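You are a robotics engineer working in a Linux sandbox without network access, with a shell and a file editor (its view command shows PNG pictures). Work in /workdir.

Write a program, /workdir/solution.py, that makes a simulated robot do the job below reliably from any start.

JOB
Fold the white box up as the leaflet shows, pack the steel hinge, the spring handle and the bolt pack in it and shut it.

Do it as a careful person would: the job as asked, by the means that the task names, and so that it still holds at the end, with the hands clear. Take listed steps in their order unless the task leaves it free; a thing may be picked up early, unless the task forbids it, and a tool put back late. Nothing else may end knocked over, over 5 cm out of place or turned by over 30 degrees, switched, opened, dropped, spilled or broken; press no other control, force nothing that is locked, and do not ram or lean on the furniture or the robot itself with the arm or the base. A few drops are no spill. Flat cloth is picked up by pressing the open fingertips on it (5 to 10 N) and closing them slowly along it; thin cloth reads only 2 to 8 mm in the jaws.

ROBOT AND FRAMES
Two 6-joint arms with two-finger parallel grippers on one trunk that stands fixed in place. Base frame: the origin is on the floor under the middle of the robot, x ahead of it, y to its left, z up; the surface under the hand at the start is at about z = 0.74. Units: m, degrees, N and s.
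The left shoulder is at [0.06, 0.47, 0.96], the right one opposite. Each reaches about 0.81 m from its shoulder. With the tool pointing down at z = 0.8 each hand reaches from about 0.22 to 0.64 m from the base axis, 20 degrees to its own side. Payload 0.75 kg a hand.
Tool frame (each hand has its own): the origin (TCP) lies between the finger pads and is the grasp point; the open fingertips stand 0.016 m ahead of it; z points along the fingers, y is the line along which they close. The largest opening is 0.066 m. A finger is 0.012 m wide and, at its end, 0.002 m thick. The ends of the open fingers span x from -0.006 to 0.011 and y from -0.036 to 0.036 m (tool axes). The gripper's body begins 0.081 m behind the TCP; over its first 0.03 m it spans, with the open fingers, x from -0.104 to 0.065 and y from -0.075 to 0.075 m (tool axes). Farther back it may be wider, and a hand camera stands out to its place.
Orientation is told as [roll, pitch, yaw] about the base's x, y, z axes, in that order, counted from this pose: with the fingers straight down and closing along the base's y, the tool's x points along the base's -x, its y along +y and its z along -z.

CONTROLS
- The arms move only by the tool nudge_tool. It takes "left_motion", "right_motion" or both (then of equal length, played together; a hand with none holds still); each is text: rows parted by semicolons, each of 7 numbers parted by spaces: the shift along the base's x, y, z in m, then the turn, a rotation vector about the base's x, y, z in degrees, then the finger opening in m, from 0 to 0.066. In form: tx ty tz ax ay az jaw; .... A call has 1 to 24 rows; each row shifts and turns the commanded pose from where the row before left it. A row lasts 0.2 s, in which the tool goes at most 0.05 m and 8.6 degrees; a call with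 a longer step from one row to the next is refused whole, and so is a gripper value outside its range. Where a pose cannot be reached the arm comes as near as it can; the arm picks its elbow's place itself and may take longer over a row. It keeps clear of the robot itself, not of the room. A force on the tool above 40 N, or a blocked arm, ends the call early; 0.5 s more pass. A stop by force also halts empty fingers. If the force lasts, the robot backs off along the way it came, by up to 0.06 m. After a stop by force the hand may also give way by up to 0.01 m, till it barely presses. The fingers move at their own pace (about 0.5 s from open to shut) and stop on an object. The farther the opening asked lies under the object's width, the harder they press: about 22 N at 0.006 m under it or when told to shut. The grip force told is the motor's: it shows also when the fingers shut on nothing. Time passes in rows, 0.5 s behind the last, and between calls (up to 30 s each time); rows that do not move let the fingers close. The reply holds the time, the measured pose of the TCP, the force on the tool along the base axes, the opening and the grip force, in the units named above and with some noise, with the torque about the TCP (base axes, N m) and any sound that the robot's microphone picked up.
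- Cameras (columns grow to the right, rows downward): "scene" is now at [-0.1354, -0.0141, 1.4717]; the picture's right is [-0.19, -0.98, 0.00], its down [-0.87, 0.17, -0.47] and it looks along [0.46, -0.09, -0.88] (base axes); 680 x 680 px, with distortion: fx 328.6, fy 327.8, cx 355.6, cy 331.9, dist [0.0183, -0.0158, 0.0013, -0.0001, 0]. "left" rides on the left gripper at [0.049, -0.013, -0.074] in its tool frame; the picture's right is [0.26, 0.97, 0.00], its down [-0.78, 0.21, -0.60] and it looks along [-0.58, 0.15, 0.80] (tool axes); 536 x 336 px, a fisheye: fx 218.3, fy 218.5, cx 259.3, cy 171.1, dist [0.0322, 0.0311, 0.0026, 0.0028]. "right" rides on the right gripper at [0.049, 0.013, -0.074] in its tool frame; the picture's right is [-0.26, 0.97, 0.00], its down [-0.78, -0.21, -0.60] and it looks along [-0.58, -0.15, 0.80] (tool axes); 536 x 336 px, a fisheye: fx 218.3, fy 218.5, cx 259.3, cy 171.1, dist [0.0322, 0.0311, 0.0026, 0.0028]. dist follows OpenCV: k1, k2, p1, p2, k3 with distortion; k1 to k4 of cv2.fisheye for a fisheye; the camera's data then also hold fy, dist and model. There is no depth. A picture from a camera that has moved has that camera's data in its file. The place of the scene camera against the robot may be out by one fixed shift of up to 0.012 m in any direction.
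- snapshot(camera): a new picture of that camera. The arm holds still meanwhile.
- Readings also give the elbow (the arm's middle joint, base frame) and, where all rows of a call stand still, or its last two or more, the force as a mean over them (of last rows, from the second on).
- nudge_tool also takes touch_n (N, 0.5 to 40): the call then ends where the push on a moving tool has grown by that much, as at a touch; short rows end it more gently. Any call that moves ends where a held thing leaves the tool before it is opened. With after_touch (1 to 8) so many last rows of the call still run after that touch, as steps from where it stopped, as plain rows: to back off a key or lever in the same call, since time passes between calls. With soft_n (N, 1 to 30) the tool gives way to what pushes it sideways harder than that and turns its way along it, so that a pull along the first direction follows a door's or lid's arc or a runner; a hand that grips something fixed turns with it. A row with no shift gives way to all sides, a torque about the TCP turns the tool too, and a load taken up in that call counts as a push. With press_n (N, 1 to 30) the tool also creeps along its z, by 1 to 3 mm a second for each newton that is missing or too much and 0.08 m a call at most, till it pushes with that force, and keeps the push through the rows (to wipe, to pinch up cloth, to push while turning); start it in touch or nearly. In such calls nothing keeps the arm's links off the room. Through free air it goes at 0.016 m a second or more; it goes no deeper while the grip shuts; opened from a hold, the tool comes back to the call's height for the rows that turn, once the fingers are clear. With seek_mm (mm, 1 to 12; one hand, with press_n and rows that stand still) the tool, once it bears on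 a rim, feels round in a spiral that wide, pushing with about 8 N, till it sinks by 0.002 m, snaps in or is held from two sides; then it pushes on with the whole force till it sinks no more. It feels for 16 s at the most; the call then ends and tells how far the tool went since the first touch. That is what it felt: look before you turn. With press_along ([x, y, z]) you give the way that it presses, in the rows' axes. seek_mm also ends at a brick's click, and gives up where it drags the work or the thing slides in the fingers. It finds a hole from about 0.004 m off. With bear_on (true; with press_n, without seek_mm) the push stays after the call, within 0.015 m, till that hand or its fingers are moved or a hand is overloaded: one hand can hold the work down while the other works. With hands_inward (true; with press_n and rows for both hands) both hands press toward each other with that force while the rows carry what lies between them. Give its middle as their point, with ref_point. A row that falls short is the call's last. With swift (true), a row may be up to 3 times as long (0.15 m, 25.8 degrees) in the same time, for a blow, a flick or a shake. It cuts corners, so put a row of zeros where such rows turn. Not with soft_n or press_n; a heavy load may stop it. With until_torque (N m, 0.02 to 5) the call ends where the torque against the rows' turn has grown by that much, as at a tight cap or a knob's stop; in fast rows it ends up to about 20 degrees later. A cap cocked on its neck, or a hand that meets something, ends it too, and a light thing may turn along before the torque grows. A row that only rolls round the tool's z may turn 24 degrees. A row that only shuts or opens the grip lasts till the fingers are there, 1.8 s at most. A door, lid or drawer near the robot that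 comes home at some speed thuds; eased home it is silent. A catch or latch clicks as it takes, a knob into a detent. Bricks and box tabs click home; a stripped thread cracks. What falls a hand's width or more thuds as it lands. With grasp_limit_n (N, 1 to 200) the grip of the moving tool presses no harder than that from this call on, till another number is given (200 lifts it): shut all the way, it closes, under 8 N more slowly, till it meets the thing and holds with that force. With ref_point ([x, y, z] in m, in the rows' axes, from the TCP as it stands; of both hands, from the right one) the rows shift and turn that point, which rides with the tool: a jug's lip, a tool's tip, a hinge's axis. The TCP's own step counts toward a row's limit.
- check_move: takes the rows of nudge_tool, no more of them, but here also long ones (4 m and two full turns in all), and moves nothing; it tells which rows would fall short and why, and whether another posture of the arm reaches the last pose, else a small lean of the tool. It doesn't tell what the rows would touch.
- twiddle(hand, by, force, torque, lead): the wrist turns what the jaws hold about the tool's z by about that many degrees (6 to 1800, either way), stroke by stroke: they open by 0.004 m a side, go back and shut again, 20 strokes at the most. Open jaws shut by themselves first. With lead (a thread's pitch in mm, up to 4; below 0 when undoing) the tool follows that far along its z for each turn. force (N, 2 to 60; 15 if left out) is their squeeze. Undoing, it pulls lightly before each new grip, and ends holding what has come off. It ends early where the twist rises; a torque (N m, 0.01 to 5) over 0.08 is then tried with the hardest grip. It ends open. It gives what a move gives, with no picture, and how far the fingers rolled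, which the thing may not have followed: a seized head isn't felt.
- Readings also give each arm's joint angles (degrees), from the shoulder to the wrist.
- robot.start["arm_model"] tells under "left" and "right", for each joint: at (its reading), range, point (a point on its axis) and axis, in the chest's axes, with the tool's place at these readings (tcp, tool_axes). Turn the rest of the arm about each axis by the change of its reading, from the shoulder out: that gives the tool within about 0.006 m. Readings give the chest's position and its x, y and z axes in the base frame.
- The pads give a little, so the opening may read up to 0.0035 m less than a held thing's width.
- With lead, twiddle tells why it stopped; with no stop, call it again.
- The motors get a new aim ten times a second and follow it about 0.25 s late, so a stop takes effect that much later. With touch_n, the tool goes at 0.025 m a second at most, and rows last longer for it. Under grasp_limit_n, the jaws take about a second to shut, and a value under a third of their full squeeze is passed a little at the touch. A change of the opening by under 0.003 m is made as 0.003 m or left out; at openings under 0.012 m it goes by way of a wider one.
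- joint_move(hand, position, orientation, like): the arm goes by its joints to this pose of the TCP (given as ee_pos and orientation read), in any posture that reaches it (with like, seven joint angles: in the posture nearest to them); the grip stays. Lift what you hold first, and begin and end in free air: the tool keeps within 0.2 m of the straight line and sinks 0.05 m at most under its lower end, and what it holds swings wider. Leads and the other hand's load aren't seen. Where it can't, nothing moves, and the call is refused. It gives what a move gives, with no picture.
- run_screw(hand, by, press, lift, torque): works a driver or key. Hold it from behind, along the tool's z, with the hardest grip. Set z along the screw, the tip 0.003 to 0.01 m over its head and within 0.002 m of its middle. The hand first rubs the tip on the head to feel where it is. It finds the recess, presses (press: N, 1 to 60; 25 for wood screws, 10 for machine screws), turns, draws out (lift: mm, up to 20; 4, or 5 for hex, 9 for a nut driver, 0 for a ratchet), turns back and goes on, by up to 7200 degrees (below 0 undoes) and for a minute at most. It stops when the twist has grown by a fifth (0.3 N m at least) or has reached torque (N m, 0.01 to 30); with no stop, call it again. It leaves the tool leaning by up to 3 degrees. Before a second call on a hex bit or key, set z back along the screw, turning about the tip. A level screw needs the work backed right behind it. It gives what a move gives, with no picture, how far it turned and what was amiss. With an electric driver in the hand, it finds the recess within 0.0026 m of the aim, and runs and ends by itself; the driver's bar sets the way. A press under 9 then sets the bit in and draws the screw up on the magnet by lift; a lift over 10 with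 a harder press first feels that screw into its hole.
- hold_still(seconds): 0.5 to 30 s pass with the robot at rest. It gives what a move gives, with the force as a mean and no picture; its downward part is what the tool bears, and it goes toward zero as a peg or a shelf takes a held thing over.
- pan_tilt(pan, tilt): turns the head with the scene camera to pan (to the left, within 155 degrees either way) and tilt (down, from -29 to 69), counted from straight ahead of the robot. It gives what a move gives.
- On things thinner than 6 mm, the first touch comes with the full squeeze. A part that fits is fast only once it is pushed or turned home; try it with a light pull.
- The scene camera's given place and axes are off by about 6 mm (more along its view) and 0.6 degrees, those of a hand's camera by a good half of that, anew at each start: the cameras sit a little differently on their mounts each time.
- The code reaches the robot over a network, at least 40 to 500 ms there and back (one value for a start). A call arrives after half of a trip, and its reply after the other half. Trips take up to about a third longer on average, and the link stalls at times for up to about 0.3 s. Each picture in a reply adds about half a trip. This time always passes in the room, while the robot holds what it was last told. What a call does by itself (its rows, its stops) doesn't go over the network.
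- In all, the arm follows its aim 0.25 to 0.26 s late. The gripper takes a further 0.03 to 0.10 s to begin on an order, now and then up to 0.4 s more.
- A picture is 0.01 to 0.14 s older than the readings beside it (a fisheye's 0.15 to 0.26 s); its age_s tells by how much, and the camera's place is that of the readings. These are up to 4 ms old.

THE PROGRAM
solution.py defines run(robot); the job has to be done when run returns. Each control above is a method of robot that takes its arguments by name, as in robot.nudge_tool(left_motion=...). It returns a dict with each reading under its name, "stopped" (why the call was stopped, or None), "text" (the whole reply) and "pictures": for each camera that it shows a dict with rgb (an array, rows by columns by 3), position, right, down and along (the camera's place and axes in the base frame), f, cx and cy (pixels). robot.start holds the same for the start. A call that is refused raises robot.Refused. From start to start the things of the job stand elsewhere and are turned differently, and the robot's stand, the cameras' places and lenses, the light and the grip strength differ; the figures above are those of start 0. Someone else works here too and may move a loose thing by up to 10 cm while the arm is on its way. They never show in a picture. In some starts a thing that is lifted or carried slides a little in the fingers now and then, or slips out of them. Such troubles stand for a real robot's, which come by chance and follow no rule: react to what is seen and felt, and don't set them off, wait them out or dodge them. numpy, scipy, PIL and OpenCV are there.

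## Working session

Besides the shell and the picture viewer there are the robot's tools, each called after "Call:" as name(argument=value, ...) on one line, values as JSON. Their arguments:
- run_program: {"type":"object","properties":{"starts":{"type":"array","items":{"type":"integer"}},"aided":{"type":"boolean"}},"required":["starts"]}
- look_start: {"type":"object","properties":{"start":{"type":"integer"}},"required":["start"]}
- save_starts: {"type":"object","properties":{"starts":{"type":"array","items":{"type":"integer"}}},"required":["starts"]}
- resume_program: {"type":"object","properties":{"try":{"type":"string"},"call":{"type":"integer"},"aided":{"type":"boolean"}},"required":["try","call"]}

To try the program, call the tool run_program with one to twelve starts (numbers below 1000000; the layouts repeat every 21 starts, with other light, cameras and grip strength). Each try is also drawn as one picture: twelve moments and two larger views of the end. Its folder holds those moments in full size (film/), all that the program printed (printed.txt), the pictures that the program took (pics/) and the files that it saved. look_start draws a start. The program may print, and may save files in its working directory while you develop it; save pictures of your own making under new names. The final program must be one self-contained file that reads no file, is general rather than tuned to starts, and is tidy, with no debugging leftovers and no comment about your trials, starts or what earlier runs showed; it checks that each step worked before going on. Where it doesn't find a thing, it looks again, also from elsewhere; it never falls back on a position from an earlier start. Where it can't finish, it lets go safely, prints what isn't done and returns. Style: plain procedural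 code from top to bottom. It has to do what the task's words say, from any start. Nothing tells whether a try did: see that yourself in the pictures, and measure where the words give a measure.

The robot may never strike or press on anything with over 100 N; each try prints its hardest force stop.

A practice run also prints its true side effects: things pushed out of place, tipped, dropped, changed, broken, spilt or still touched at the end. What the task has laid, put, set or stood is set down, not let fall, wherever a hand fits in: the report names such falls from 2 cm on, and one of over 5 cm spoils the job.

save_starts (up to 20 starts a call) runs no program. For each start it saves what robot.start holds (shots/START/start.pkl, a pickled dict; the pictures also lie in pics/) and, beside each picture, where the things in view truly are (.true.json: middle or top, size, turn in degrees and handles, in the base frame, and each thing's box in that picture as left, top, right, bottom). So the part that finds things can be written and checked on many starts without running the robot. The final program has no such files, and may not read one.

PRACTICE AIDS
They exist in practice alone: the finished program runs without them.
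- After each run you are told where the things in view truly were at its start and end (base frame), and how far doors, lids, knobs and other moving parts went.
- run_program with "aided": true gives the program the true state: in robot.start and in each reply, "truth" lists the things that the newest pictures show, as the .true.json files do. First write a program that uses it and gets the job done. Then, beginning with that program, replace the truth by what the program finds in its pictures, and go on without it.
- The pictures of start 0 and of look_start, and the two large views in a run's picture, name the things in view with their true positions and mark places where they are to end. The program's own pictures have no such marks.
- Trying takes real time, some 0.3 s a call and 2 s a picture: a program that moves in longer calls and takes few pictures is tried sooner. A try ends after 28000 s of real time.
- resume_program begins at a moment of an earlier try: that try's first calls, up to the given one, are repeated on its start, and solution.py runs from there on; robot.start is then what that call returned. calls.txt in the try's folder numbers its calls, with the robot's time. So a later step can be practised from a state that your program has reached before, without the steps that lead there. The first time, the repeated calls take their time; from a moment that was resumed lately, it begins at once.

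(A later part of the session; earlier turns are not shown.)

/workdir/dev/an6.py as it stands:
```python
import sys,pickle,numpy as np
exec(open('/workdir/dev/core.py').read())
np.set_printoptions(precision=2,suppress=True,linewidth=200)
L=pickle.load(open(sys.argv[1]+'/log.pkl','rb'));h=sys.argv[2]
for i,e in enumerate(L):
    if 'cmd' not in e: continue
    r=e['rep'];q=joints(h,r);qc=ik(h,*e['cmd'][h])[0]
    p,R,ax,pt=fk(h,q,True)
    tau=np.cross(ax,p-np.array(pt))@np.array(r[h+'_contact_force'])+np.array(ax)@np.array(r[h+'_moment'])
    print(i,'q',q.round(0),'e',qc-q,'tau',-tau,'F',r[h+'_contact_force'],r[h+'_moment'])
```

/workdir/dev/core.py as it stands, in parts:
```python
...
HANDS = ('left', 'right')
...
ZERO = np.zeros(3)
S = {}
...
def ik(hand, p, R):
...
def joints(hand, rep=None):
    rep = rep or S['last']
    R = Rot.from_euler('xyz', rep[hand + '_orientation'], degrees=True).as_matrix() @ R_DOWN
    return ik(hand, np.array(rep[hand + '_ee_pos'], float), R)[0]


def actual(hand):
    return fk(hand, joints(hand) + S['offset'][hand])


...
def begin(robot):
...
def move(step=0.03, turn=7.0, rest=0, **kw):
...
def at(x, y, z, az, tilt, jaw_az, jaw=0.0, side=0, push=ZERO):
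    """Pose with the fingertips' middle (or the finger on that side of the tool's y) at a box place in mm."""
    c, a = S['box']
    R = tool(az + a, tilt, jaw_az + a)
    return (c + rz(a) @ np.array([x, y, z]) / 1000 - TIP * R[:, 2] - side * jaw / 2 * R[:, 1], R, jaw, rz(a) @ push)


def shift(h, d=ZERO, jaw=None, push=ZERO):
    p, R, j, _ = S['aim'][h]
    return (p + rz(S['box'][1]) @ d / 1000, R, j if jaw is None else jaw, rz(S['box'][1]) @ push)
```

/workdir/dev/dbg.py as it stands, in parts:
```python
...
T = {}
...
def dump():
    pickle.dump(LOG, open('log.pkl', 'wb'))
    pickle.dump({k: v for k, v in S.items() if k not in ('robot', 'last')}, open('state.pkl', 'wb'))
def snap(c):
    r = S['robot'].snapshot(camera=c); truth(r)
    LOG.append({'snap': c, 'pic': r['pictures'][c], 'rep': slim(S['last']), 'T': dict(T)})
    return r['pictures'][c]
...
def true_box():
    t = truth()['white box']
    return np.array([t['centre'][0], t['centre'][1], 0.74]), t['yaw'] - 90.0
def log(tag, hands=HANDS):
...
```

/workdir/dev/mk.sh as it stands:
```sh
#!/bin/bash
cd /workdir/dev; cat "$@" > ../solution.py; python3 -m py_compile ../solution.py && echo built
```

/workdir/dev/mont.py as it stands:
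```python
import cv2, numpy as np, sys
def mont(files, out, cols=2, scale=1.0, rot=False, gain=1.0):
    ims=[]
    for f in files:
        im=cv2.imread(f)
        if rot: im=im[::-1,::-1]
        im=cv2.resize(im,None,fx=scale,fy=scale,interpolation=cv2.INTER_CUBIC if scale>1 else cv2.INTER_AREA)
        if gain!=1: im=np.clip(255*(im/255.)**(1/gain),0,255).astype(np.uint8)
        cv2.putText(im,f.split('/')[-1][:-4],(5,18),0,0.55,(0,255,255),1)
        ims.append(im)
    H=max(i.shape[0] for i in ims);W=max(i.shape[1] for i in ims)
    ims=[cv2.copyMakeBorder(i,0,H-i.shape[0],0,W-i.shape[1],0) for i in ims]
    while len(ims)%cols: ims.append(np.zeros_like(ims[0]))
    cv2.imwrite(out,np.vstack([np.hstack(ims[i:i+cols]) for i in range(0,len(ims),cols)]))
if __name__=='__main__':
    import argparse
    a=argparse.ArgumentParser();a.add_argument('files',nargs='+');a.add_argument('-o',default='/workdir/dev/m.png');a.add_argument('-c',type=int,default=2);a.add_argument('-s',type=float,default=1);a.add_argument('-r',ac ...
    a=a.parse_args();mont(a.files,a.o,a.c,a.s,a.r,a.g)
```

View /workdir/dev/m.png

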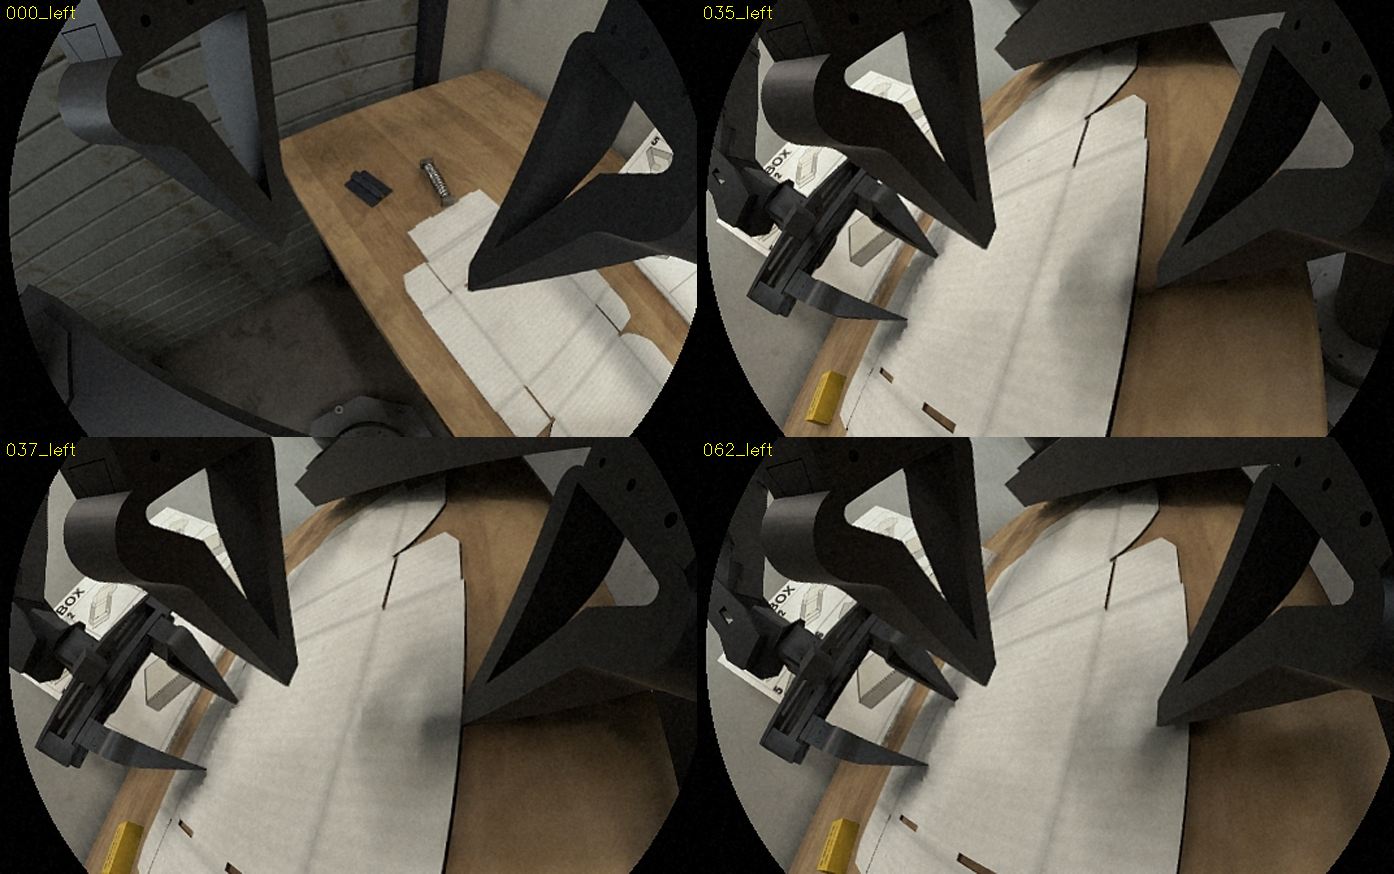

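```bash
cd /workdir; cat > dev/e1.py <<'EOF'

def run(robot):
    begin(robot); S['box'] = true_box(); S['side'] = {'left': -1}
    S['offset'] = {'left': np.array([-0.5, 0.11, -0.25, 0.51, 1.72, -0.79]), 'right': np.array([-1.05, 0.69, -0.82, 2.19, 1.36, -2.05])}
    Rr = lambda x, y, z, F=ZERO: at(x, y, z, 90, 15, 0, 0.06, 0, F)
    L = lambda x, y, z, t=25, F=ZERO: at(x, y, z, -90, t, -90, 0.06, -1, F)
    move(right=Rr(-20, -40, 100), left=L(0, 260, 120))
    move(right=Rr(-20, -40, 12), step=0.015)
    move(right=[Rr(-20, -40, 3), Rr(-20, -40, 3, [0, 0, -3])], step=0.003); log('down')
    move(right=[Rr(-20, 50, 3, [0, 1, -3])], step=0.01); log('drag')
    S['box'] = true_box()
    move(right=[shift('right', [0, 0, 15]), Rr(0, -30, 15), Rr(0, -30, 3), Rr(0, -30, 3, [0, 0, -5])], step=0.005); log('hold')
    S['box'] = true_box()
    move(left=[L(0, 160, 50), L(0, 160, -15)], step=0.02); snap('left')
    move(left=[L(0, 128, -12)], step=0.005); log('under'); snap('left')
    def arc(th, r, t=25):
        c, s = np.cos(np.radians(th)), np.sin(np.radians(th))
        return L(0, 86.5 + r * c, 0.5 + r * s, t + max(0, th - 90) / 3)
    for top in (20, 40, 60, 90, 110, 130, 150):
        move(left=[arc(th, 42) for th in range(-10, top + 1, 10)], step=0.01); log('top%d' % top, ['left'])
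        move(left=[arc(th, 42) for th in range(top, -11, -10)], step=0.01); log('back', [])
        S['last'] = robot.hold_still(seconds=5); log('wait', [])
    S['last'] = robot.hold_still(seconds=30); log('wait')
    snap('left'); dump()
EOF
dev/mk.sh core.py dbg.py e1.py
```

```text
built
```

Call:
run_program(starts=[5], aided=true)

```text
start 5: the program ran to its end; ended at 129 s after 34 calls; force stops 0; side effects: kit box is still touched; kit box right side is still touched; picture: runs/014_start5/film.png
truly, at the start (base frame, m): white box middle [0.398, -0.147, 0.742], turned 136.0 degrees; steel hinge middle [0.549, 0.127, 0.749], turned -122.0 degrees; white box inside top [0.397, -0.148, 0.743], turned 136.0 degrees; spring handle middle [0.584, 0.012, 0.752], turned -151.0 degrees; bolt pack middle [0.63, -0.174, 0.75], turned -111.0 degrees; white box left back ear middle [0.404, -0.303, 0.741], turned to 0.0 degrees (shut 90.0, open 0.0); white box left side middle [0.479, -0.226, 0.742], turned to 0.0 degrees (shut 90.0, open 0.0); white box back wall middle [0.322, -0.225, 0.741], turned to 0.0 degrees (shut 90.0, open 0.0); white box left lid wing middle [0.322, -0.372, 0.741], turned to 0.0 degrees (shut 90.0, open 0.0); leaflet middle [0.504, -0.495, 0.873], turned -136.0 degrees; white box lid middle [0.251, -0.298, 0.741], turned to 0.0 degrees (shut 90.0, open 0.0); white box right front ear middle [0.392, 0.009, 0.742], turned to -0.0 degrees (shut 90.0, open 0.0); white box right side middle [0.317, -0.068, 0.742], turned to -0.0 degrees (shut 90.0, open 0.0); white box left front ear middle [0.554, -0.149, 0.742], turned to -0.0 degrees (shut 90.0, open 0.0); white box right back ear middle [0.242, -0.145, 0.741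], turned to 0.0 degrees (shut 90.0, open 0.0); white box front wall middle [0.474, -0.07, 0.742], turned to -0.0 degrees (shut 90.0, open 0.0)
truly, at the end (base frame, m): white box middle [0.363, -0.111, 0.741], turned 136.0 degrees; steel hinge middle [0.549, 0.127, 0.749], turned -122.0 degrees; white box inside top [0.362, -0.112, 0.743], turned 136.0 degrees; spring handle middle [0.583, 0.018, 0.752], turned -161.0 degrees; bolt pack middle [0.63, -0.174, 0.75], turned -111.0 degrees; white box right side middle [0.282, -0.032, 0.741], turned to -0.0 degrees (shut 90.0, open 0.0); white box left side middle [0.444, -0.19, 0.742], turned to 0.1 degrees (shut 90.0, open 0.0); white box right back ear middle [0.208, -0.109, 0.742], turned to 0.2 degrees (shut 90.0, open 0.0); white box right front ear middle [0.358, 0.045, 0.742], turned to 0.0 degrees (shut 90.0, open 0.0); white box front wall middle [0.439, -0.033, 0.741], turned to 0.0 degrees (shut 90.0, open 0.0); white box back wall middle [0.288, -0.188, 0.741], turned to 0.0 degrees (shut 90.0, open 0.0); white box left front ear middle [0.519, -0.113, 0.742], turned to -0.0 degrees (shut 90.0, open 0.0); white box left back ear middle [0.369, -0.267, 0.742], turned to 0.1 degrees (shut 90.0, open 0.0); white box wall top middle [0.46, -0.012, 0.742], turned to 0.1 degrees (shut 90.0, open 0.0); white box inner wall middle [0.481, 0.009, 0.742], turned to 0.1 degrees (shut 90.0, open 0.0); white box right lid wing middle [0.14, -0.193, 0.742], turned to -0.0 degrees (shut 90.0, open 0.0)
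truly, parts that move: white box left back ear turns from 90 (shut) to 0 (open) degrees: 0 at the start, 0 to 0.1 on the way, 0.1 at the end; white box left side turns from 90 (shut) to 0 (open) degrees: 0 at the start, 0 to 0.1 on the way, 0.1 at the end; white box back wall turns from 90 (shut) to 0 (open) degrees: 0 at the start, 0 to 0 on the way, 0 at the end; white box left lid wing turns from 90 (shut) to 0 (open) degrees: 0 at the start, 0 to 0 on the way, 0 at the end; white box lid turns from 90 (shut) to 0 (open) degrees: 0 at the start, 0 to 0 on the way, -0 at the end; white box right front ear turns from 90 (shut) to 0 (open) degrees: -0 at the start, -0 to 0.1 on the way, 0 at the end; white box right side turns from 90 (shut) to 0 (open) degrees: -0 at the start, -0 to -0 on the way, -0 at the end; white box left front ear turns from 90 (shut) to 0 (open) degrees: -0 at the start, -0 to -0 on the way, -0 at the end
down    box 398 -147 a46 | | l -1,258,121 e -1,-2,2 F 1,0,2 | r -22,-41,0 e -2,-1,-3 F -7,0,13
drag    box 363 -111 a46 | | l -3,208,121 e -1,-1,1 F 0,1,2 | r -24,1,1 e -2,1,-2 F 4,-0,0
hold    box 363 -111 a46 | | l -3,208,120 e -1,-1,0 F 1,1,2 | r 1,-29,0 e 1,1,-3 F -4,0,13
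   !! ["left hand out of reach, approached as far as the arm can: row 7 (row 7: the arm would meet the robot's body; short by 0.012 m and 0.0 degrees)"]
under   box 363 -111 a46 | | l -7,118,3 e -7,-9,16 F 4,10,11 | r 1,-29,0 e 1,1,-3 F -3,-0,14
top20   box 363 -111 a46 | | l -2,121,21 e -2,-5,6 F -1,-2,-4
back    box 363 -111 a46 |
wait    box 363 -111 a46 |
top40   box 363 -111 a46 | | l -4,114,34 e -4,-4,7 F -1,-0,-4
back    box 363 -111 a46 |
wait    box 363 -111 a46 |
top60   box 363 -111 a46 | | l -4,102,45 e -4,-5,9 F 3,6,1
back    box 363 -111 a46 |
wait    box 363 -111 a46 |
top90   box 363 -111 a46 | | l -4,81,50 e -3,-5,8 F 3,7,1
back    box 363 -111 a46 |
wait    box 363 -111 a46 |
top110  box 363 -111 a46 | | l -1,66,49 e -1,-6,9 F -3,-6,-3
back    box 363 -111 a46 |
wait    box 363 -111 a46 |
top130  box 363 -111 a46 | | l -1,54,41 e -1,-5,9 F 0,-1,2
back    box 363 -111 a46 |
wait    box 363 -111 a46 |
top150  box 363 -111 a46 | | l -3,44,29 e -2,-5,8 F -1,-0,2
back    box 363 -111 a46 |
wait    box 363 -111 a46 |
wait    box 363 -111 a46 | | l -3,120,3 e -3,-7,10 F 2,1,3 | r 2,-29,0 e 2,1,-3 F -3,0,15
```

```bash
cd /workdir; cat > dev/e1.py <<'EOF'

def run(robot):
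    begin(robot); S['box'] = true_box(); S['side'] = {'left': -1}
    S['offset'] = {'left': np.array([-0.5, 0.11, -0.25, 0.51, 1.72, -0.79]), 'right': np.array([-1.05, 0.69, -0.82, 2.19, 1.36, -2.05])}
    Rr = lambda x, y, z, F=ZERO: at(x, y, z, 90, 15, 0, 0.06, 0, F)
    L = lambda x, y, z, t=25, F=ZERO: at(x + 30, y, z, -90, t, -90, 0.06, -1, F)
    move(right=Rr(20, -55, 100), left=L(0, 148, 120, 15))
    move(right=Rr(20, -55, 12), left=L(0, 148, 12, 15), step=0.015)
    move(right=[Rr(20, -55, 3), Rr(20, -55, 3, [0, 0, -14])], left=[L(0, 148, 1, 15), L(0, 148, 0, 15, [0, 0, -4])], step=0.003); log('down')
    def arc(th, r, t=25, P=0, Q=0):
        c, s = np.cos(np.radians(th)), np.sin(np.radians(th))
        return L(0, 86.5 + r * c, 0.5 + r * s, t + max(0, th - 90) / 3, [0, -P * c - Q * s, -P * s + Q * c])
    for tilt, P in ((15, 12), (15, 15)):
        S['box'] = true_box()
        move(left=[shift('left', [0, 10, 10]), L(0, 148, 10, tilt)], right=Rr(20, -55, 3, [0, 0, -14])); move(left=[L(0, 148, 1, tilt), L(0, 148, 0, tilt, [0, 0, -4])], step=0.003)
        move(left=[L(0, 139, 0, tilt, [0, -3, -4]), L(0, 139, 0, tilt, [0, -P, -2])], right=[Rr(20, -55, 3, [0, 0, -14]), Rr(20, -55, 3, [0, P - 2, -14])], step=0.003); log('push')
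        for th in (4, 8, 12, 16, 20, 25, 30, 35, 40, 45, 50):
            move(left=arc(th, 53, tilt, P, min(th / 4, 3)), step=0.002); log('th%d' % th, ['left'])
            if th > 10 and T['right side']['now'] < 2: break
        if T['right side']['now'] > 20: break
    move(left=[arc(50, 62, 15)], right=Rr(20, -55, 3, [0, 0, -10]), step=0.004); log('off')
    move(left=[arc(th, 66, 25) for th in (40, 30, 20, 10, 5)], step=0.01); log('down')
    snap('left')
    if T['right side']['now'] < 6: return dump()
    move(left=[arc(3, 42)], step=0.004); log('under')
    for top in (60, 90, 110, 130, 150):
        move(left=[arc(th, 42) for th in range(10, top + 1, 10)], step=0.01); log('top%d' % top, ['left'])
        move(left=[arc(th, 42) for th in range(top, 9, -10)], step=0.01); log('back', [])
        S['last'] = robot.hold_still(seconds=5); log('wait', [])
    S['last'] = robot.hold_still(seconds=30); log('wait')
    snap('left'); dump()
EOF
dev/mk.sh core.py dbg.py e1.py
```

```text
built
```

Call:
run_program(starts=[5], aided=true)

```text
start 5: the program ran to its end; ended at 36 s after 24 calls; force stops 0; side effects: kit box is still touched; picture: runs/015_start5/film.png
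truly, at the start (base frame, m): white box middle [0.398, -0.147, 0.742], turned 136.0 degrees; steel hinge middle [0.549, 0.127, 0.749], turned -122.0 degrees; white box inside top [0.397, -0.148, 0.743], turned 136.0 degrees; spring handle middle [0.584, 0.012, 0.752], turned -151.0 degrees; bolt pack middle [0.63, -0.174, 0.75], turned -111.0 degrees; white box left back ear middle [0.404, -0.303, 0.741], turned to 0.0 degrees (shut 90.0, open 0.0); white box left side middle [0.479, -0.226, 0.742], turned to 0.0 degrees (shut 90.0, open 0.0); white box back wall middle [0.322, -0.225, 0.741], turned to 0.0 degrees (shut 90.0, open 0.0); white box left lid wing middle [0.322, -0.372, 0.741], turned to 0.0 degrees (shut 90.0, open 0.0); leaflet middle [0.504, -0.495, 0.873], turned -136.0 degrees; white box lid middle [0.251, -0.298, 0.741], turned to 0.0 degrees (shut 90.0, open 0.0); white box right front ear middle [0.392, 0.009, 0.742], turned to -0.0 degrees (shut 90.0, open 0.0); white box right side middle [0.317, -0.068, 0.742], turned to -0.0 degrees (shut 90.0, open 0.0); white box left front ear middle [0.554, -0.149, 0.742], turned to -0.0 degrees (shut 90.0, open 0.0); white box right back ear middle [0.242, -0.145, 0.741], turned to 0.0 degrees (shut 90.0, open 0.0); white box front wall middle [0.474, -0.07, 0.742], turned to -0.0 degrees (shut 90.0, open 0.0)
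truly, at the end (base frame, m): white box middle [0.398, -0.147, 0.741], turned 136.0 degrees; steel hinge middle [0.549, 0.127, 0.749], turned -122.0 degrees; white box inside top [0.397, -0.148, 0.743], turned 136.0 degrees; spring handle middle [0.584, 0.012, 0.752], turned -151.0 degrees; bolt pack middle [0.63, -0.174, 0.75], turned -111.0 degrees; white box right side middle [0.317, -0.068, 0.741], turned to 0.0 degrees (shut 90.0, open 0.0); white box left side middle [0.479, -0.226, 0.742], turned to 0.1 degrees (shut 90.0, open 0.0); white box right front ear middle [0.393, 0.009, 0.742], turned to -0.0 degrees (shut 90.0, open 0.0); white box left front ear middle [0.554, -0.149, 0.742], turned to 0.0 degrees (shut 90.0, open 0.0); white box front wall middle [0.474, -0.07, 0.742], turned to 0.0 degrees (shut 90.0, open 0.0); white box wall top middle [0.495, -0.048, 0.742], turned to -0.0 degrees (shut 90.0, open 0.0); white box left back ear middle [0.404, -0.303, 0.742], turned to 0.1 degrees (shut 90.0, open 0.0); white box back wall middle [0.322, -0.224, 0.742], turned to 0.1 degrees (shut 90.0, open 0.0); white box right back ear middle [0.242, -0.145, 0.742], turned to 0.0 degrees (shut 90.0, open 0.0); white box inner wall middle [0.515, -0.027, 0.742], turned to -0.0 degrees (shut 90.0, open 0.0); white box left lid wing middle [0.321, -0.372, 0.742], turned to 0.0 degrees (shut 90.0, open 0.0)
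truly, parts that move: white box left back ear turns from 90 (shut) to 0 (open) degrees: 0 at the start, 0 to 0.1 on the way, 0.1 at the end; white box left side turns from 90 (shut) to 0 (open) degrees: 0 at the start, 0 to 0.1 on the way, 0.1 at the end; white box back wall turns from 90 (shut) to 0 (open) degrees: 0 at the start, 0 to 0.1 on the way, 0.1 at the end; white box left lid wing turns from 90 (shut) to 0 (open) degrees: 0 at the start, 0 to 0 on the way, 0 at the end; white box lid turns from 90 (shut) to 0 (open) degrees: 0 at the start, 0 to 0 on the way, 0 at the end; white box right front ear turns from 90 (shut) to 0 (open) degrees: -0 at the start, -0 to -0 on the way, -0 at the end; white box right side turns from 90 (shut) to 0 (open) degrees: -0 at the start, -0 to 10.1 on the way, 0 at the end; white box left front ear turns from 90 (shut) to 0 (open) degrees: -0 at the start, -0 to -0 on the way, 0 at the end
down    box 398 -147 a46 | | l 30,147,-0 e 0,-0,-0 F 2,5,11 | r 19,-55,-0 e -1,-0,-3 F 1,-2,28
push    box 398 -147 a46 | | l 28,140,0 e -3,-0,0 F 5,24,3 | r 19,-55,-0 e -1,-0,-3 F -2,-12,31
th4     box 398 -147 a46 |RS1 | l 28,140,1 e -2,-1,-3 F -3,7,-6
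th8     box 398 -147 a46 |RS2 | l 27,140,2 e -3,-0,-5 F -3,7,-7
th12    box 398 -147 a46 |RS4 | l 28,140,4 e -2,0,-8 F -2,9,-8
th16    box 398 -147 a46 |RS5 | l 27,140,5 e -3,1,-11 F -2,8,-9
th20    box 398 -147 a46 |RS8 | l 28,140,7 e -2,2,-11 F -2,8,-8
th25    box 398 -147 a46 |RS10 | l 28,139,9 e -2,3,-14 F -2,9,-7
th30    box 398 -147 a46 | | l 50,117,31 e 21,-15,4 F -1,-0,-2
push    box 398 -147 a46 | | l 31,140,0 e 1,-1,0 F 2,25,6 | r 19,-55,-0 e -1,-0,-3 F 6,-18,30
th4     box 398 -147 a46 | | l 31,140,0 e 1,-1,-4 F -3,8,-5
th8     box 398 -147 a46 | | l 31,140,1 e 1,-1,-7 F -2,9,-7
th12    box 398 -147 a46 |RS1 | l 31,140,1 e 1,-0,-10 F -2,10,-7
off     box 398 -147 a46 | | l 31,124,50 e 2,-2,2 F -1,-3,-2 | r 19,-55,-0 e -1,-0,-3 F -6,1,21
down    box 398 -147 a46 | | l 30,149,7 e 0,-3,1 F -1,-2,2 | r 19,-55,-0 e -1,-0,-3 F -6,1,22
```

```bash
cd /workdir; cat > dev/e1.py <<'EOF'

def run(robot):
    begin(robot); S['box'] = true_box(); S['side'] = {'left': -1}
    S['offset'] = {'left': np.array([-0.5, 0.11, -0.25, 0.51, 1.72, -0.79]), 'right': np.array([-1.05, 0.69, -0.82, 2.19, 1.36, -2.05])}
    Rr = lambda x, y, z, F=ZERO: at(x, y, z, 40, 25, 0, 0.06, 0, F)
    Rr = lambda x, y, z, F=ZERO: at(x, y, z, 90, 15, 0, 0.06, 0, F)
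    L = lambda x, y, z, t=25, F=ZERO: at(x, y, z, -90, t, -90, 0.06, -1, F)
    move(right=Rr(-60, -40, 100), left=L(100, 260, 120))
    move(right=Rr(-60, -40, 12), step=0.015)
    move(right=[Rr(-60, -40, 3), Rr(-60, -40, 3, [0, 0, -4])], step=0.003); log('down')
    move(right=[Rr(50, 45, 3, [1, 1, -5])], step=0.01); log('drag')
    S['box'] = true_box()
    move(right=[shift('right', [0, 0, 15]), Rr(-20, -20, 15), Rr(-20, -20, 3), Rr(-20, -20, 3, [0, 0, -8])], step=0.005); log('hold')
    S['box'] = true_box()
    move(left=[L(0, 160, 50), L(0, 160, -15)], step=0.02); snap('left')
    move(left=[L(0, 128, -12)], step=0.005); log('under'); snap('left')
    def arc(th, r, t=25):
        c, s = np.cos(np.radians(th)), np.sin(np.radians(th))
        return L(0, 86.5 + r * c, 0.5 + r * s, t + max(0, th - 90) / 3)
    for top in (20, 40, 60, 90, 110, 130, 150):
        move(left=[arc(th, 42) for th in range(-10, top + 1, 10)], step=0.01); log('top%d' % top, ['left'])
        move(left=[arc(th, 42) for th in range(top, -11, -10)], step=0.01); log('back', [])
        S['last'] = robot.hold_still(seconds=5); log('wait', [])
    S['last'] = robot.hold_still(seconds=30); log('wait')
    snap('left'); dump()
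EOF
dev/mk.sh core.py dbg.py e1.py
```

```text
built
```

Call:
run_program(starts=[5], aided=true)

```text
start 5: the program ran to its end; ended at 129 s after 34 calls; force stops 0; side effects: kit box is still touched; picture: runs/016_start5/film.png
truly, at the start (base frame, m): white box middle [0.398, -0.147, 0.742], turned 136.0 degrees; steel hinge middle [0.549, 0.127, 0.749], turned -122.0 degrees; white box inside top [0.397, -0.148, 0.743], turned 136.0 degrees; spring handle middle [0.584, 0.012, 0.752], turned -151.0 degrees; bolt pack middle [0.63, -0.174, 0.75], turned -111.0 degrees; white box left back ear middle [0.404, -0.303, 0.741], turned to 0.0 degrees (shut 90.0, open 0.0); white box left side middle [0.479, -0.226, 0.742], turned to 0.0 degrees (shut 90.0, open 0.0); white box back wall middle [0.322, -0.225, 0.741], turned to 0.0 degrees (shut 90.0, open 0.0); white box left lid wing middle [0.322, -0.372, 0.741], turned to 0.0 degrees (shut 90.0, open 0.0); leaflet middle [0.504, -0.495, 0.873], turned -136.0 degrees; white box lid middle [0.251, -0.298, 0.741], turned to 0.0 degrees (shut 90.0, open 0.0); white box right front ear middle [0.392, 0.009, 0.742], turned to -0.0 degrees (shut 90.0, open 0.0); white box right side middle [0.317, -0.068, 0.742], turned to -0.0 degrees (shut 90.0, open 0.0); white box left front ear middle [0.554, -0.149, 0.742], turned to -0.0 degrees (shut 90.0, open 0.0); white box right back ear middle [0.242, -0.145, 0.741], turned to 0.0 degrees (shut 90.0, open 0.0); white box front wall middle [0.474, -0.07, 0.742], turned to -0.0 degrees (shut 90.0, open 0.0)
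truly, at the end (base frame, m): white box middle [0.417, -0.058, 0.741], turned 137.0 degrees; steel hinge middle [0.552, 0.131, 0.749], turned -131.0 degrees; white box inside top [0.416, -0.059, 0.743], turned 137.0 degrees; spring handle middle [0.614, 0.061, 0.752], turned 154.0 degrees; bolt pack middle [0.63, -0.174, 0.75], turned -111.0 degrees; white box right side middle [0.347, 0.006, 0.767], turned to 72.2 degrees (shut 90.0, open 0.0); white box left side middle [0.5, -0.135, 0.742], turned to 0.3 degrees (shut 90.0, open 0.0); white box back wall middle [0.344, -0.138, 0.741], turned to 0.1 degrees (shut 90.0, open 0.0); white box right front ear middle [0.419, 0.086, 0.766], turned to -2.5 degrees (shut 90.0, open 0.0); white box right back ear middle [0.274, -0.072, 0.766], turned to -2.5 degrees (shut 90.0, open 0.0); white box left back ear middle [0.427, -0.214, 0.742], turned to 0.2 degrees (shut 90.0, open 0.0); white box front wall middle [0.49, 0.022, 0.742], turned to 0.3 degrees (shut 90.0, open 0.0); white box left front ear middle [0.573, -0.055, 0.742], turned to -0.0 degrees (shut 90.0, open 0.0); white box wall top middle [0.511, 0.044, 0.742], turned to 0.3 degrees (shut 90.0, open 0.0); white box inner wall middle [0.53, 0.065, 0.742], turned to 0.3 degrees (shut 90.0, open 0.0); white box lid middle [0.274, -0.214, 0.742], turned to -0.1 degrees (shut 90.0, open 0.0)
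truly, parts that move: white box left back ear turns from 90 (shut) to 0 (open) degrees: 0 at the start, 0 to 0.2 on the way, 0.2 at the end; white box left side turns from 90 (shut) to 0 (open) degrees: 0 at the start, 0 to 0.3 on the way, 0.3 at the end; white box back wall turns from 90 (shut) to 0 (open) degrees: 0 at the start, 0 to 0.1 on the way, 0.1 at the end; white box left lid wing turns from 90 (shut) to 0 (open) degrees: 0 at the start, 0 to 0 on the way, 0 at the end; white box lid turns from 90 (shut) to 0 (open) degrees: 0 at the start, -0.1 to 0 on the way, -0.1 at the end; white box right front ear turns from 90 (shut) to 0 (open) degrees: -0 at the start, -11.1 to -0 on the way, -2.5 at the end; white box right side turns from 90 (shut) to 0 (open) degrees: -0 at the start, -0 to 141.5 on the way, 72.2 at the end; white box left front ear turns from 90 (shut) to 0 (open) degrees: -0 at the start, -0 to -0 on the way, -0 at the end
down    box 398 -147 a46 | | l 97,258,124 e -3,-2,4 F -0,-1,-1 | r -62,-40,1 e -2,0,-2 F -1,-1,11
drag    box 412 -55 a48 | | l 29,204,124 e -2,-1,4 F -1,-2,-1 | r -29,-22,0 e -2,-14,-3 F -11,-3,13
hold    box 411 -53 a48 | | l 28,202,124 e -2,-1,4 F -1,-1,0 | r -21,-23,-0 e 0,-0,-3 F -4,-1,17
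under   box 411 -53 a48 | | l -2,139,-13 e -3,9,-1 F 7,28,19 | r -21,-23,-0 e 0,-1,-3 F -3,-0,17
top20   box 411 -53 a48 |RS3 | l -2,139,-1 e -2,12,-16 F -1,6,-11
back    box 411 -53 a48 |RS1
wait    box 411 -53 a48 |RS1
top40   box 415 -57 a48 |RS22 | l -2,136,17 e -3,10,-11 F 2,9,-6
back    box 416 -58 a48 |RS7
wait    box 416 -58 a48 |RS7
top60   box 417 -59 a47 |RS48 | l -5,122,33 e -4,5,-4 F 2,10,1
back    box 417 -59 a47 |RS21
wait    box 417 -58 a47 |RS21
top90   box 417 -58 a47 |RS77 | l -5,98,41 e -3,3,-1 F 2,12,1
back    box 417 -58 a47 |RS37
wait    box 417 -58 a47 |RS37
top110  box 417 -58 a47 |RS102 | l -4,80,42 e -2,0,2 F -1,-1,1
back    box 417 -58 a47 |RS50
wait    box 417 -58 a47 |RS50
top130  box 417 -58 a47 |RS125 | l -3,65,36 e -1,-2,4 F -1,1,5
back    box 417 -58 a47 |RS63
wait    box 417 -58 a47 |RS63
top150  box 417 -58 a47 |RS142 RF-11 RB-11 | l -2,54,29 e -0,-3,7 F 1,11,12
back    box 417 -58 a47 |RS72 RF-3 RB-2
wait    box 417 -58 a47 |RS72 RF-3 RB-2
wait    box 417 -58 a47 |RS72 RF-2 RB-2 | l -1,131,0 e 1,-4,7 F 4,10,14 | r -20,-23,-0 e 1,-8,-3 F -3,-2,17
```

```bash
cd /workdir; python3 dev/an6.py runs/016_start5 left | sed -n 5,40p | cut -c1-170; echo; python3 dev/an6.py runs/014_start5 left | sed -n 7,40p | cut -c1-170 | awk 'NR%3==1'
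```

```text
4 q [ 62.  11. 114. -15.  29. -61.] e [-0.25 -0.84 -0.48  0.39  0.19 -0.62] tau [-0.43  0.17  0.68 -0.    0.38  0.05] F [0.2, -2.0, 0.1] [0.01, -0.02, -0.04]
5 q [ 64.  36. 104. -30.  16. -42.] e [ 0.21 -0.44 -0.66 -0.91 -0.04  1.16] tau [ 0.47  0.43 -0.92 -0.04 -0.63 -0.04] F [-1.1, 3.6, 2.6] [0.11, 0.02, 0.07]
7 q [ 63.  39.  97. -23.  22. -51.] e [-0.8   0.11 -2.   -0.6  -1.1   1.32] tau [-1.43  3.05 -6.89 -0.55 -4.17  0.18] F [-16.2, 23.6, 18.7] [0.68, 0.67, -0.19]
9 q [ 63.  38.  97. -20.  24. -53.] e [-0.7  -3.27 -1.89 -0.31 -0.25  0.09] tau [-1.52 -6.64 -5.08 -0.5  -1.35  0.06] F [-4.9, 3.0, -11.0] [-0.04, 0.0, -0.08]
10 q [ 63.  38.  97. -22.  22. -52.] e [-0.84  0.28 -1.91 -1.2  -1.62  1.7 ] tau [-1.44  3.89 -5.96 -0.57 -4.07  0.12] F [-15.4, 21.8, 19.8] [0.96, 0.79, -0.07]
11 q [ 63.  37.  95. -17.  27. -56.] e [-0.66 -2.78 -1.57 -0.79 -0.93  0.67] tau [-0.41 -4.56 -5.14 -0.39 -1.98  0.03] F [-5.1, 7.4, -5.5] [0.05, 0.09, -0.04]
12 q [ 63.  38.  97. -23.  22. -50.] e [-0.49  0.71 -1.24  0.03 -1.4   0.51] tau [-0.87  6.77 -3.83 -0.28 -3.54  0.19] F [-13.8, 21.0, 24.2] [1.06, 0.75, -0.09]
13 q [ 62.  37.  91. -16.  29. -58.] e [-0.6  -0.66 -1.34 -0.17 -0.42  0.07] tau [-0.48 -1.24 -3.6  -0.26 -1.76  0.04] F [-6.1, 8.8, 0.8] [-0.01, 0.0, -0.05]
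14 q [ 63.  38.  96. -23.  21. -51.] e [-0.02  0.43 -0.88 -0.58 -0.53  1.01] tau [ 0.26  4.03 -1.91 -0.02 -1.87  0.08] F [-6.6, 12.4, 13.5] [0.43, 0.25, -0.03]
15 q [ 61.  39.  85. -14.  32. -61.] e [-0.35 -0.39 -1.19 -0.62 -0.31  0.51] tau [-0.53 -1.1  -3.65 -0.25 -1.93  0.05] F [-6.8, 9.6, 1.1] [-0.02, -0.01, -0.06]
16 q [ 63.  38.  97. -23.  21. -51.] e [ 0.17  0.5  -1.03 -0.28 -0.79  0.85] tau [ 0.23  4.6  -1.73 -0.03 -1.97  0.11] F [-6.7, 12.5, 15.1] [0.59, 0.44, -0.07]
17 q [ 62.  38.  88. -24.  24. -52.] e [-0.16 -1.05 -0.18 -0.57 -0.65  0.09] tau [-0.11  0.66  0.47 -0.11  0.01 -0.1 ] F [0.0, -0.8, 1.4] [0.19, 0.18, 0.13]
18 q [ 63.  38.  96. -23.  21. -50.] e [ 0.09  0.34 -0.74 -0.24 -0.69  0.57] tau [-0.6   6.83 -0.72 -0.12 -1.76  0.13] F [-8.2, 12.3, 19.9] [0.73, 0.73, -0.14]
19 q [ 62.  39.  90. -42.  16. -34.] e [ 0.14 -0.18  0.02 -1.09 -0.18  0.92] tau [-0.28  2.74  1.46  0.03  0.2  -0.05] F [-0.8, 0.0, 5.1] [0.19, 0.1, 0.12]
20 q [ 63.  38.  97. -24.  21. -50.] e [ 0.17  0.4  -1.    0.41 -0.25  0.24] tau [ 0.64  5.53 -0.37  0.03 -1.47  0.05] F [-4.6, 10.2, 15.8] [0.61, 0.49, -0.01]
21 q [ 62.  40.  94. -82.  12.   7.] e [ 0.17  0.25 -0.07 -0.81 -0.27  0.16] tau [-0.68  4.63 -0.18 -0.12 -0.42 -0.04] F [-7.0, 8.4, 11.6] [0.48, 0.26, 0.21]
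22 q [ 62.  38.  97. -23.  21. -51.] e [ 0.35  0.56 -1.17 -0.49 -0.51  1.01] tau [ 0.07  4.75 -1.18 -0.06 -1.68  0.07] F [-6.2, 10.9, 14.8] [0.58, 0.47, -0.04]

7 q [ 70.  43.  86. -23.  26. -46.] e [-0.27  0.61  0.   -0.07 -0.46  0.57] tau [-0.26  3.85 -0.8  -0.02 -1.23  0.09] F [-4.6, 10.0, 10.8] [0.21, 0.13, -0.08]
11 q [ 70.  40.  84. -20.  32. -50.] e [-0.31 -1.82 -0.24  0.39 -0.07 -0.38] tau [-0.46 -2.06 -0.96 -0.11  0.04  0.04] F [-0.4, -0.8, -4.1] [-0.17, -0.09, -0.07]
14 q [ 70.  43.  87. -23.  27. -46.] e [ 0.14  0.29 -0.17 -0.37 -0.82  0.31] tau [ 0.28  1.61 -1.05 -0.08 -1.12 -0.04] F [-2.5, 6.5, 5.7] [0.28, 0.1, 0.11]
17 q [ 69.  43.  77. -24.  30. -48.] e [ 0.25 -1.69  0.82 -0.87 -0.74  0.88] tau [-0.38 -0.71  1.22  0.02  0.85 -0.02] F [2.4, -6.8, -2.6] [0.12, 0.02, 0.07]
20 q [ 70.  42.  87. -24.  27. -45.] e [-0.05  0.41 -0.5   0.66 -0.74 -0.68] tau [ 0.6   1.55 -1.18 -0.05 -1.2  -0.03] F [-2.0, 7.0, 5.7] [0.27, 0.15, 0.07]
```

```bash
cd /workdir; python3 dev/mont.py -r -s 1.3 -c 2 $(ls runs/016_start5/pics/*left.png | tail -2)
```

```text
(no output)
```

View /workdir/dev/m.png

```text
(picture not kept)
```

```bash
cd /workdir
cat runs/016_start5/calls.txt | tail -5 | cut -c1-150; cat > dev/e1.py <<'EOF'

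def run(robot):
    begin(robot); snap('scene'); S['box'] = true_box(); S['side'] = {'left': -1}
    S['offset'] = {'left': np.array([-0.5, 0.11, -0.25, 0.51, 1.72, -0.79]), 'right': np.array([-1.05, 0.69, -0.82, 2.19, 1.36, -2.05])}
    for h in HANDS: S['aim'][h] = actual(h) + (0.06, ZERO)
    Rr = lambda x, y, z, F=ZERO: at(x, y, z, 90, 15, 0, 0.06, 0, F)
    L = lambda x, y, z, t=25, F=ZERO: at(x, y, z, -90, t, -90, 0.06, -1, F)
    move(right=[Rr(-20, -50, 15), Rr(-20, -50, 3), Rr(-20, -50, 3, [0, 0, -8])], step=0.005); log('hold')
    def arc(th, r, t=25):
        c, s = np.cos(np.radians(th)), np.sin(np.radians(th))
        return L(0, 86.5 + r * c, 0.5 + r * s, t)
    move(left=[arc(th, 42) for th in range(20, 141, 10)], step=0.01); log('140')
    for z in (20, 14, 9, 6):
        move(left=L(0, 50, z, 25), step=0.004); log('z%d' % z, ['left'])
    move(left=L(0, 50, 6, 25, [0, 0, -8]), step=0.004); log('press', ['left']); snap('left')
    back = lambda: (move(left=[arc(th, 42) for th in range(160, 59, -10)], step=0.01), log('back', []))
    back()
    move(left=[arc(th, 42) for th in range(60, 161, 10)] + [L(0, 50, 6, 25), L(0, 50, 6, 25, [0, 0, -8])], step=0.01)
    S['last'] = robot.hold_still(seconds=20); log('held', ['left'])
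    back()
    move(left=[arc(th, 42) for th in range(60, 161, 10)] + [L(0, 50, 9, 25), L(0, 72, 14, 25), L(0, 72, 6, 25, [0, 0, -15])], step=0.006); log('near', ['left'])
    move(left=[L(0, 90, 30, 25), L(0, 120, 40, 25)], step=0.01); log('back', [])
    move(left=[L(0, 130, 110, 25), at(60, 0, 110, -90, 30, 0, 0.06), at(60, 0, 15, -90, 30, 0, 0.06)], right=shift('right', [0, 0, 30], 0.0), step=0.02)
    move(left=[at(60, 0, 3, -90, 30, 0, 0.06), at(60, 0, 3, -90, 30, 0, 0.06, 0, [0, 0, -8])], step=0.004); log('lhold')
    S['box'] = true_box()
    P = lambda y, z: at(-70, y, z, 0, 25, 90, 0.0)
    move(right=[P(-20, 45), P(60, 45)], step=0.01); log('pre', ['right'])
    for th in (90, 80, 70, 60, 50, 40, 30, 20, 30, 40, 50, 60, 70, 80, 90, 100):
        move(right=P(86.5 + 45 * np.cos(np.radians(th)), 1 + 45 * np.sin(np.radians(th))), step=0.004)
        e = ik('right', *S['cmd']['right'])[0] - joints('right')
        log('th%d e1 %.2f' % (th, e[0]), ['right'])
    snap('left'); dump()
EOF
dev/mk.sh core.py dbg.py e1.py
```

```text
30 88.9 s nudge_tool
31 93.0 s nudge_tool
32 98.6 s hold_still
33 129.2 s hold_still
34 129.3 s snapshot
built
```

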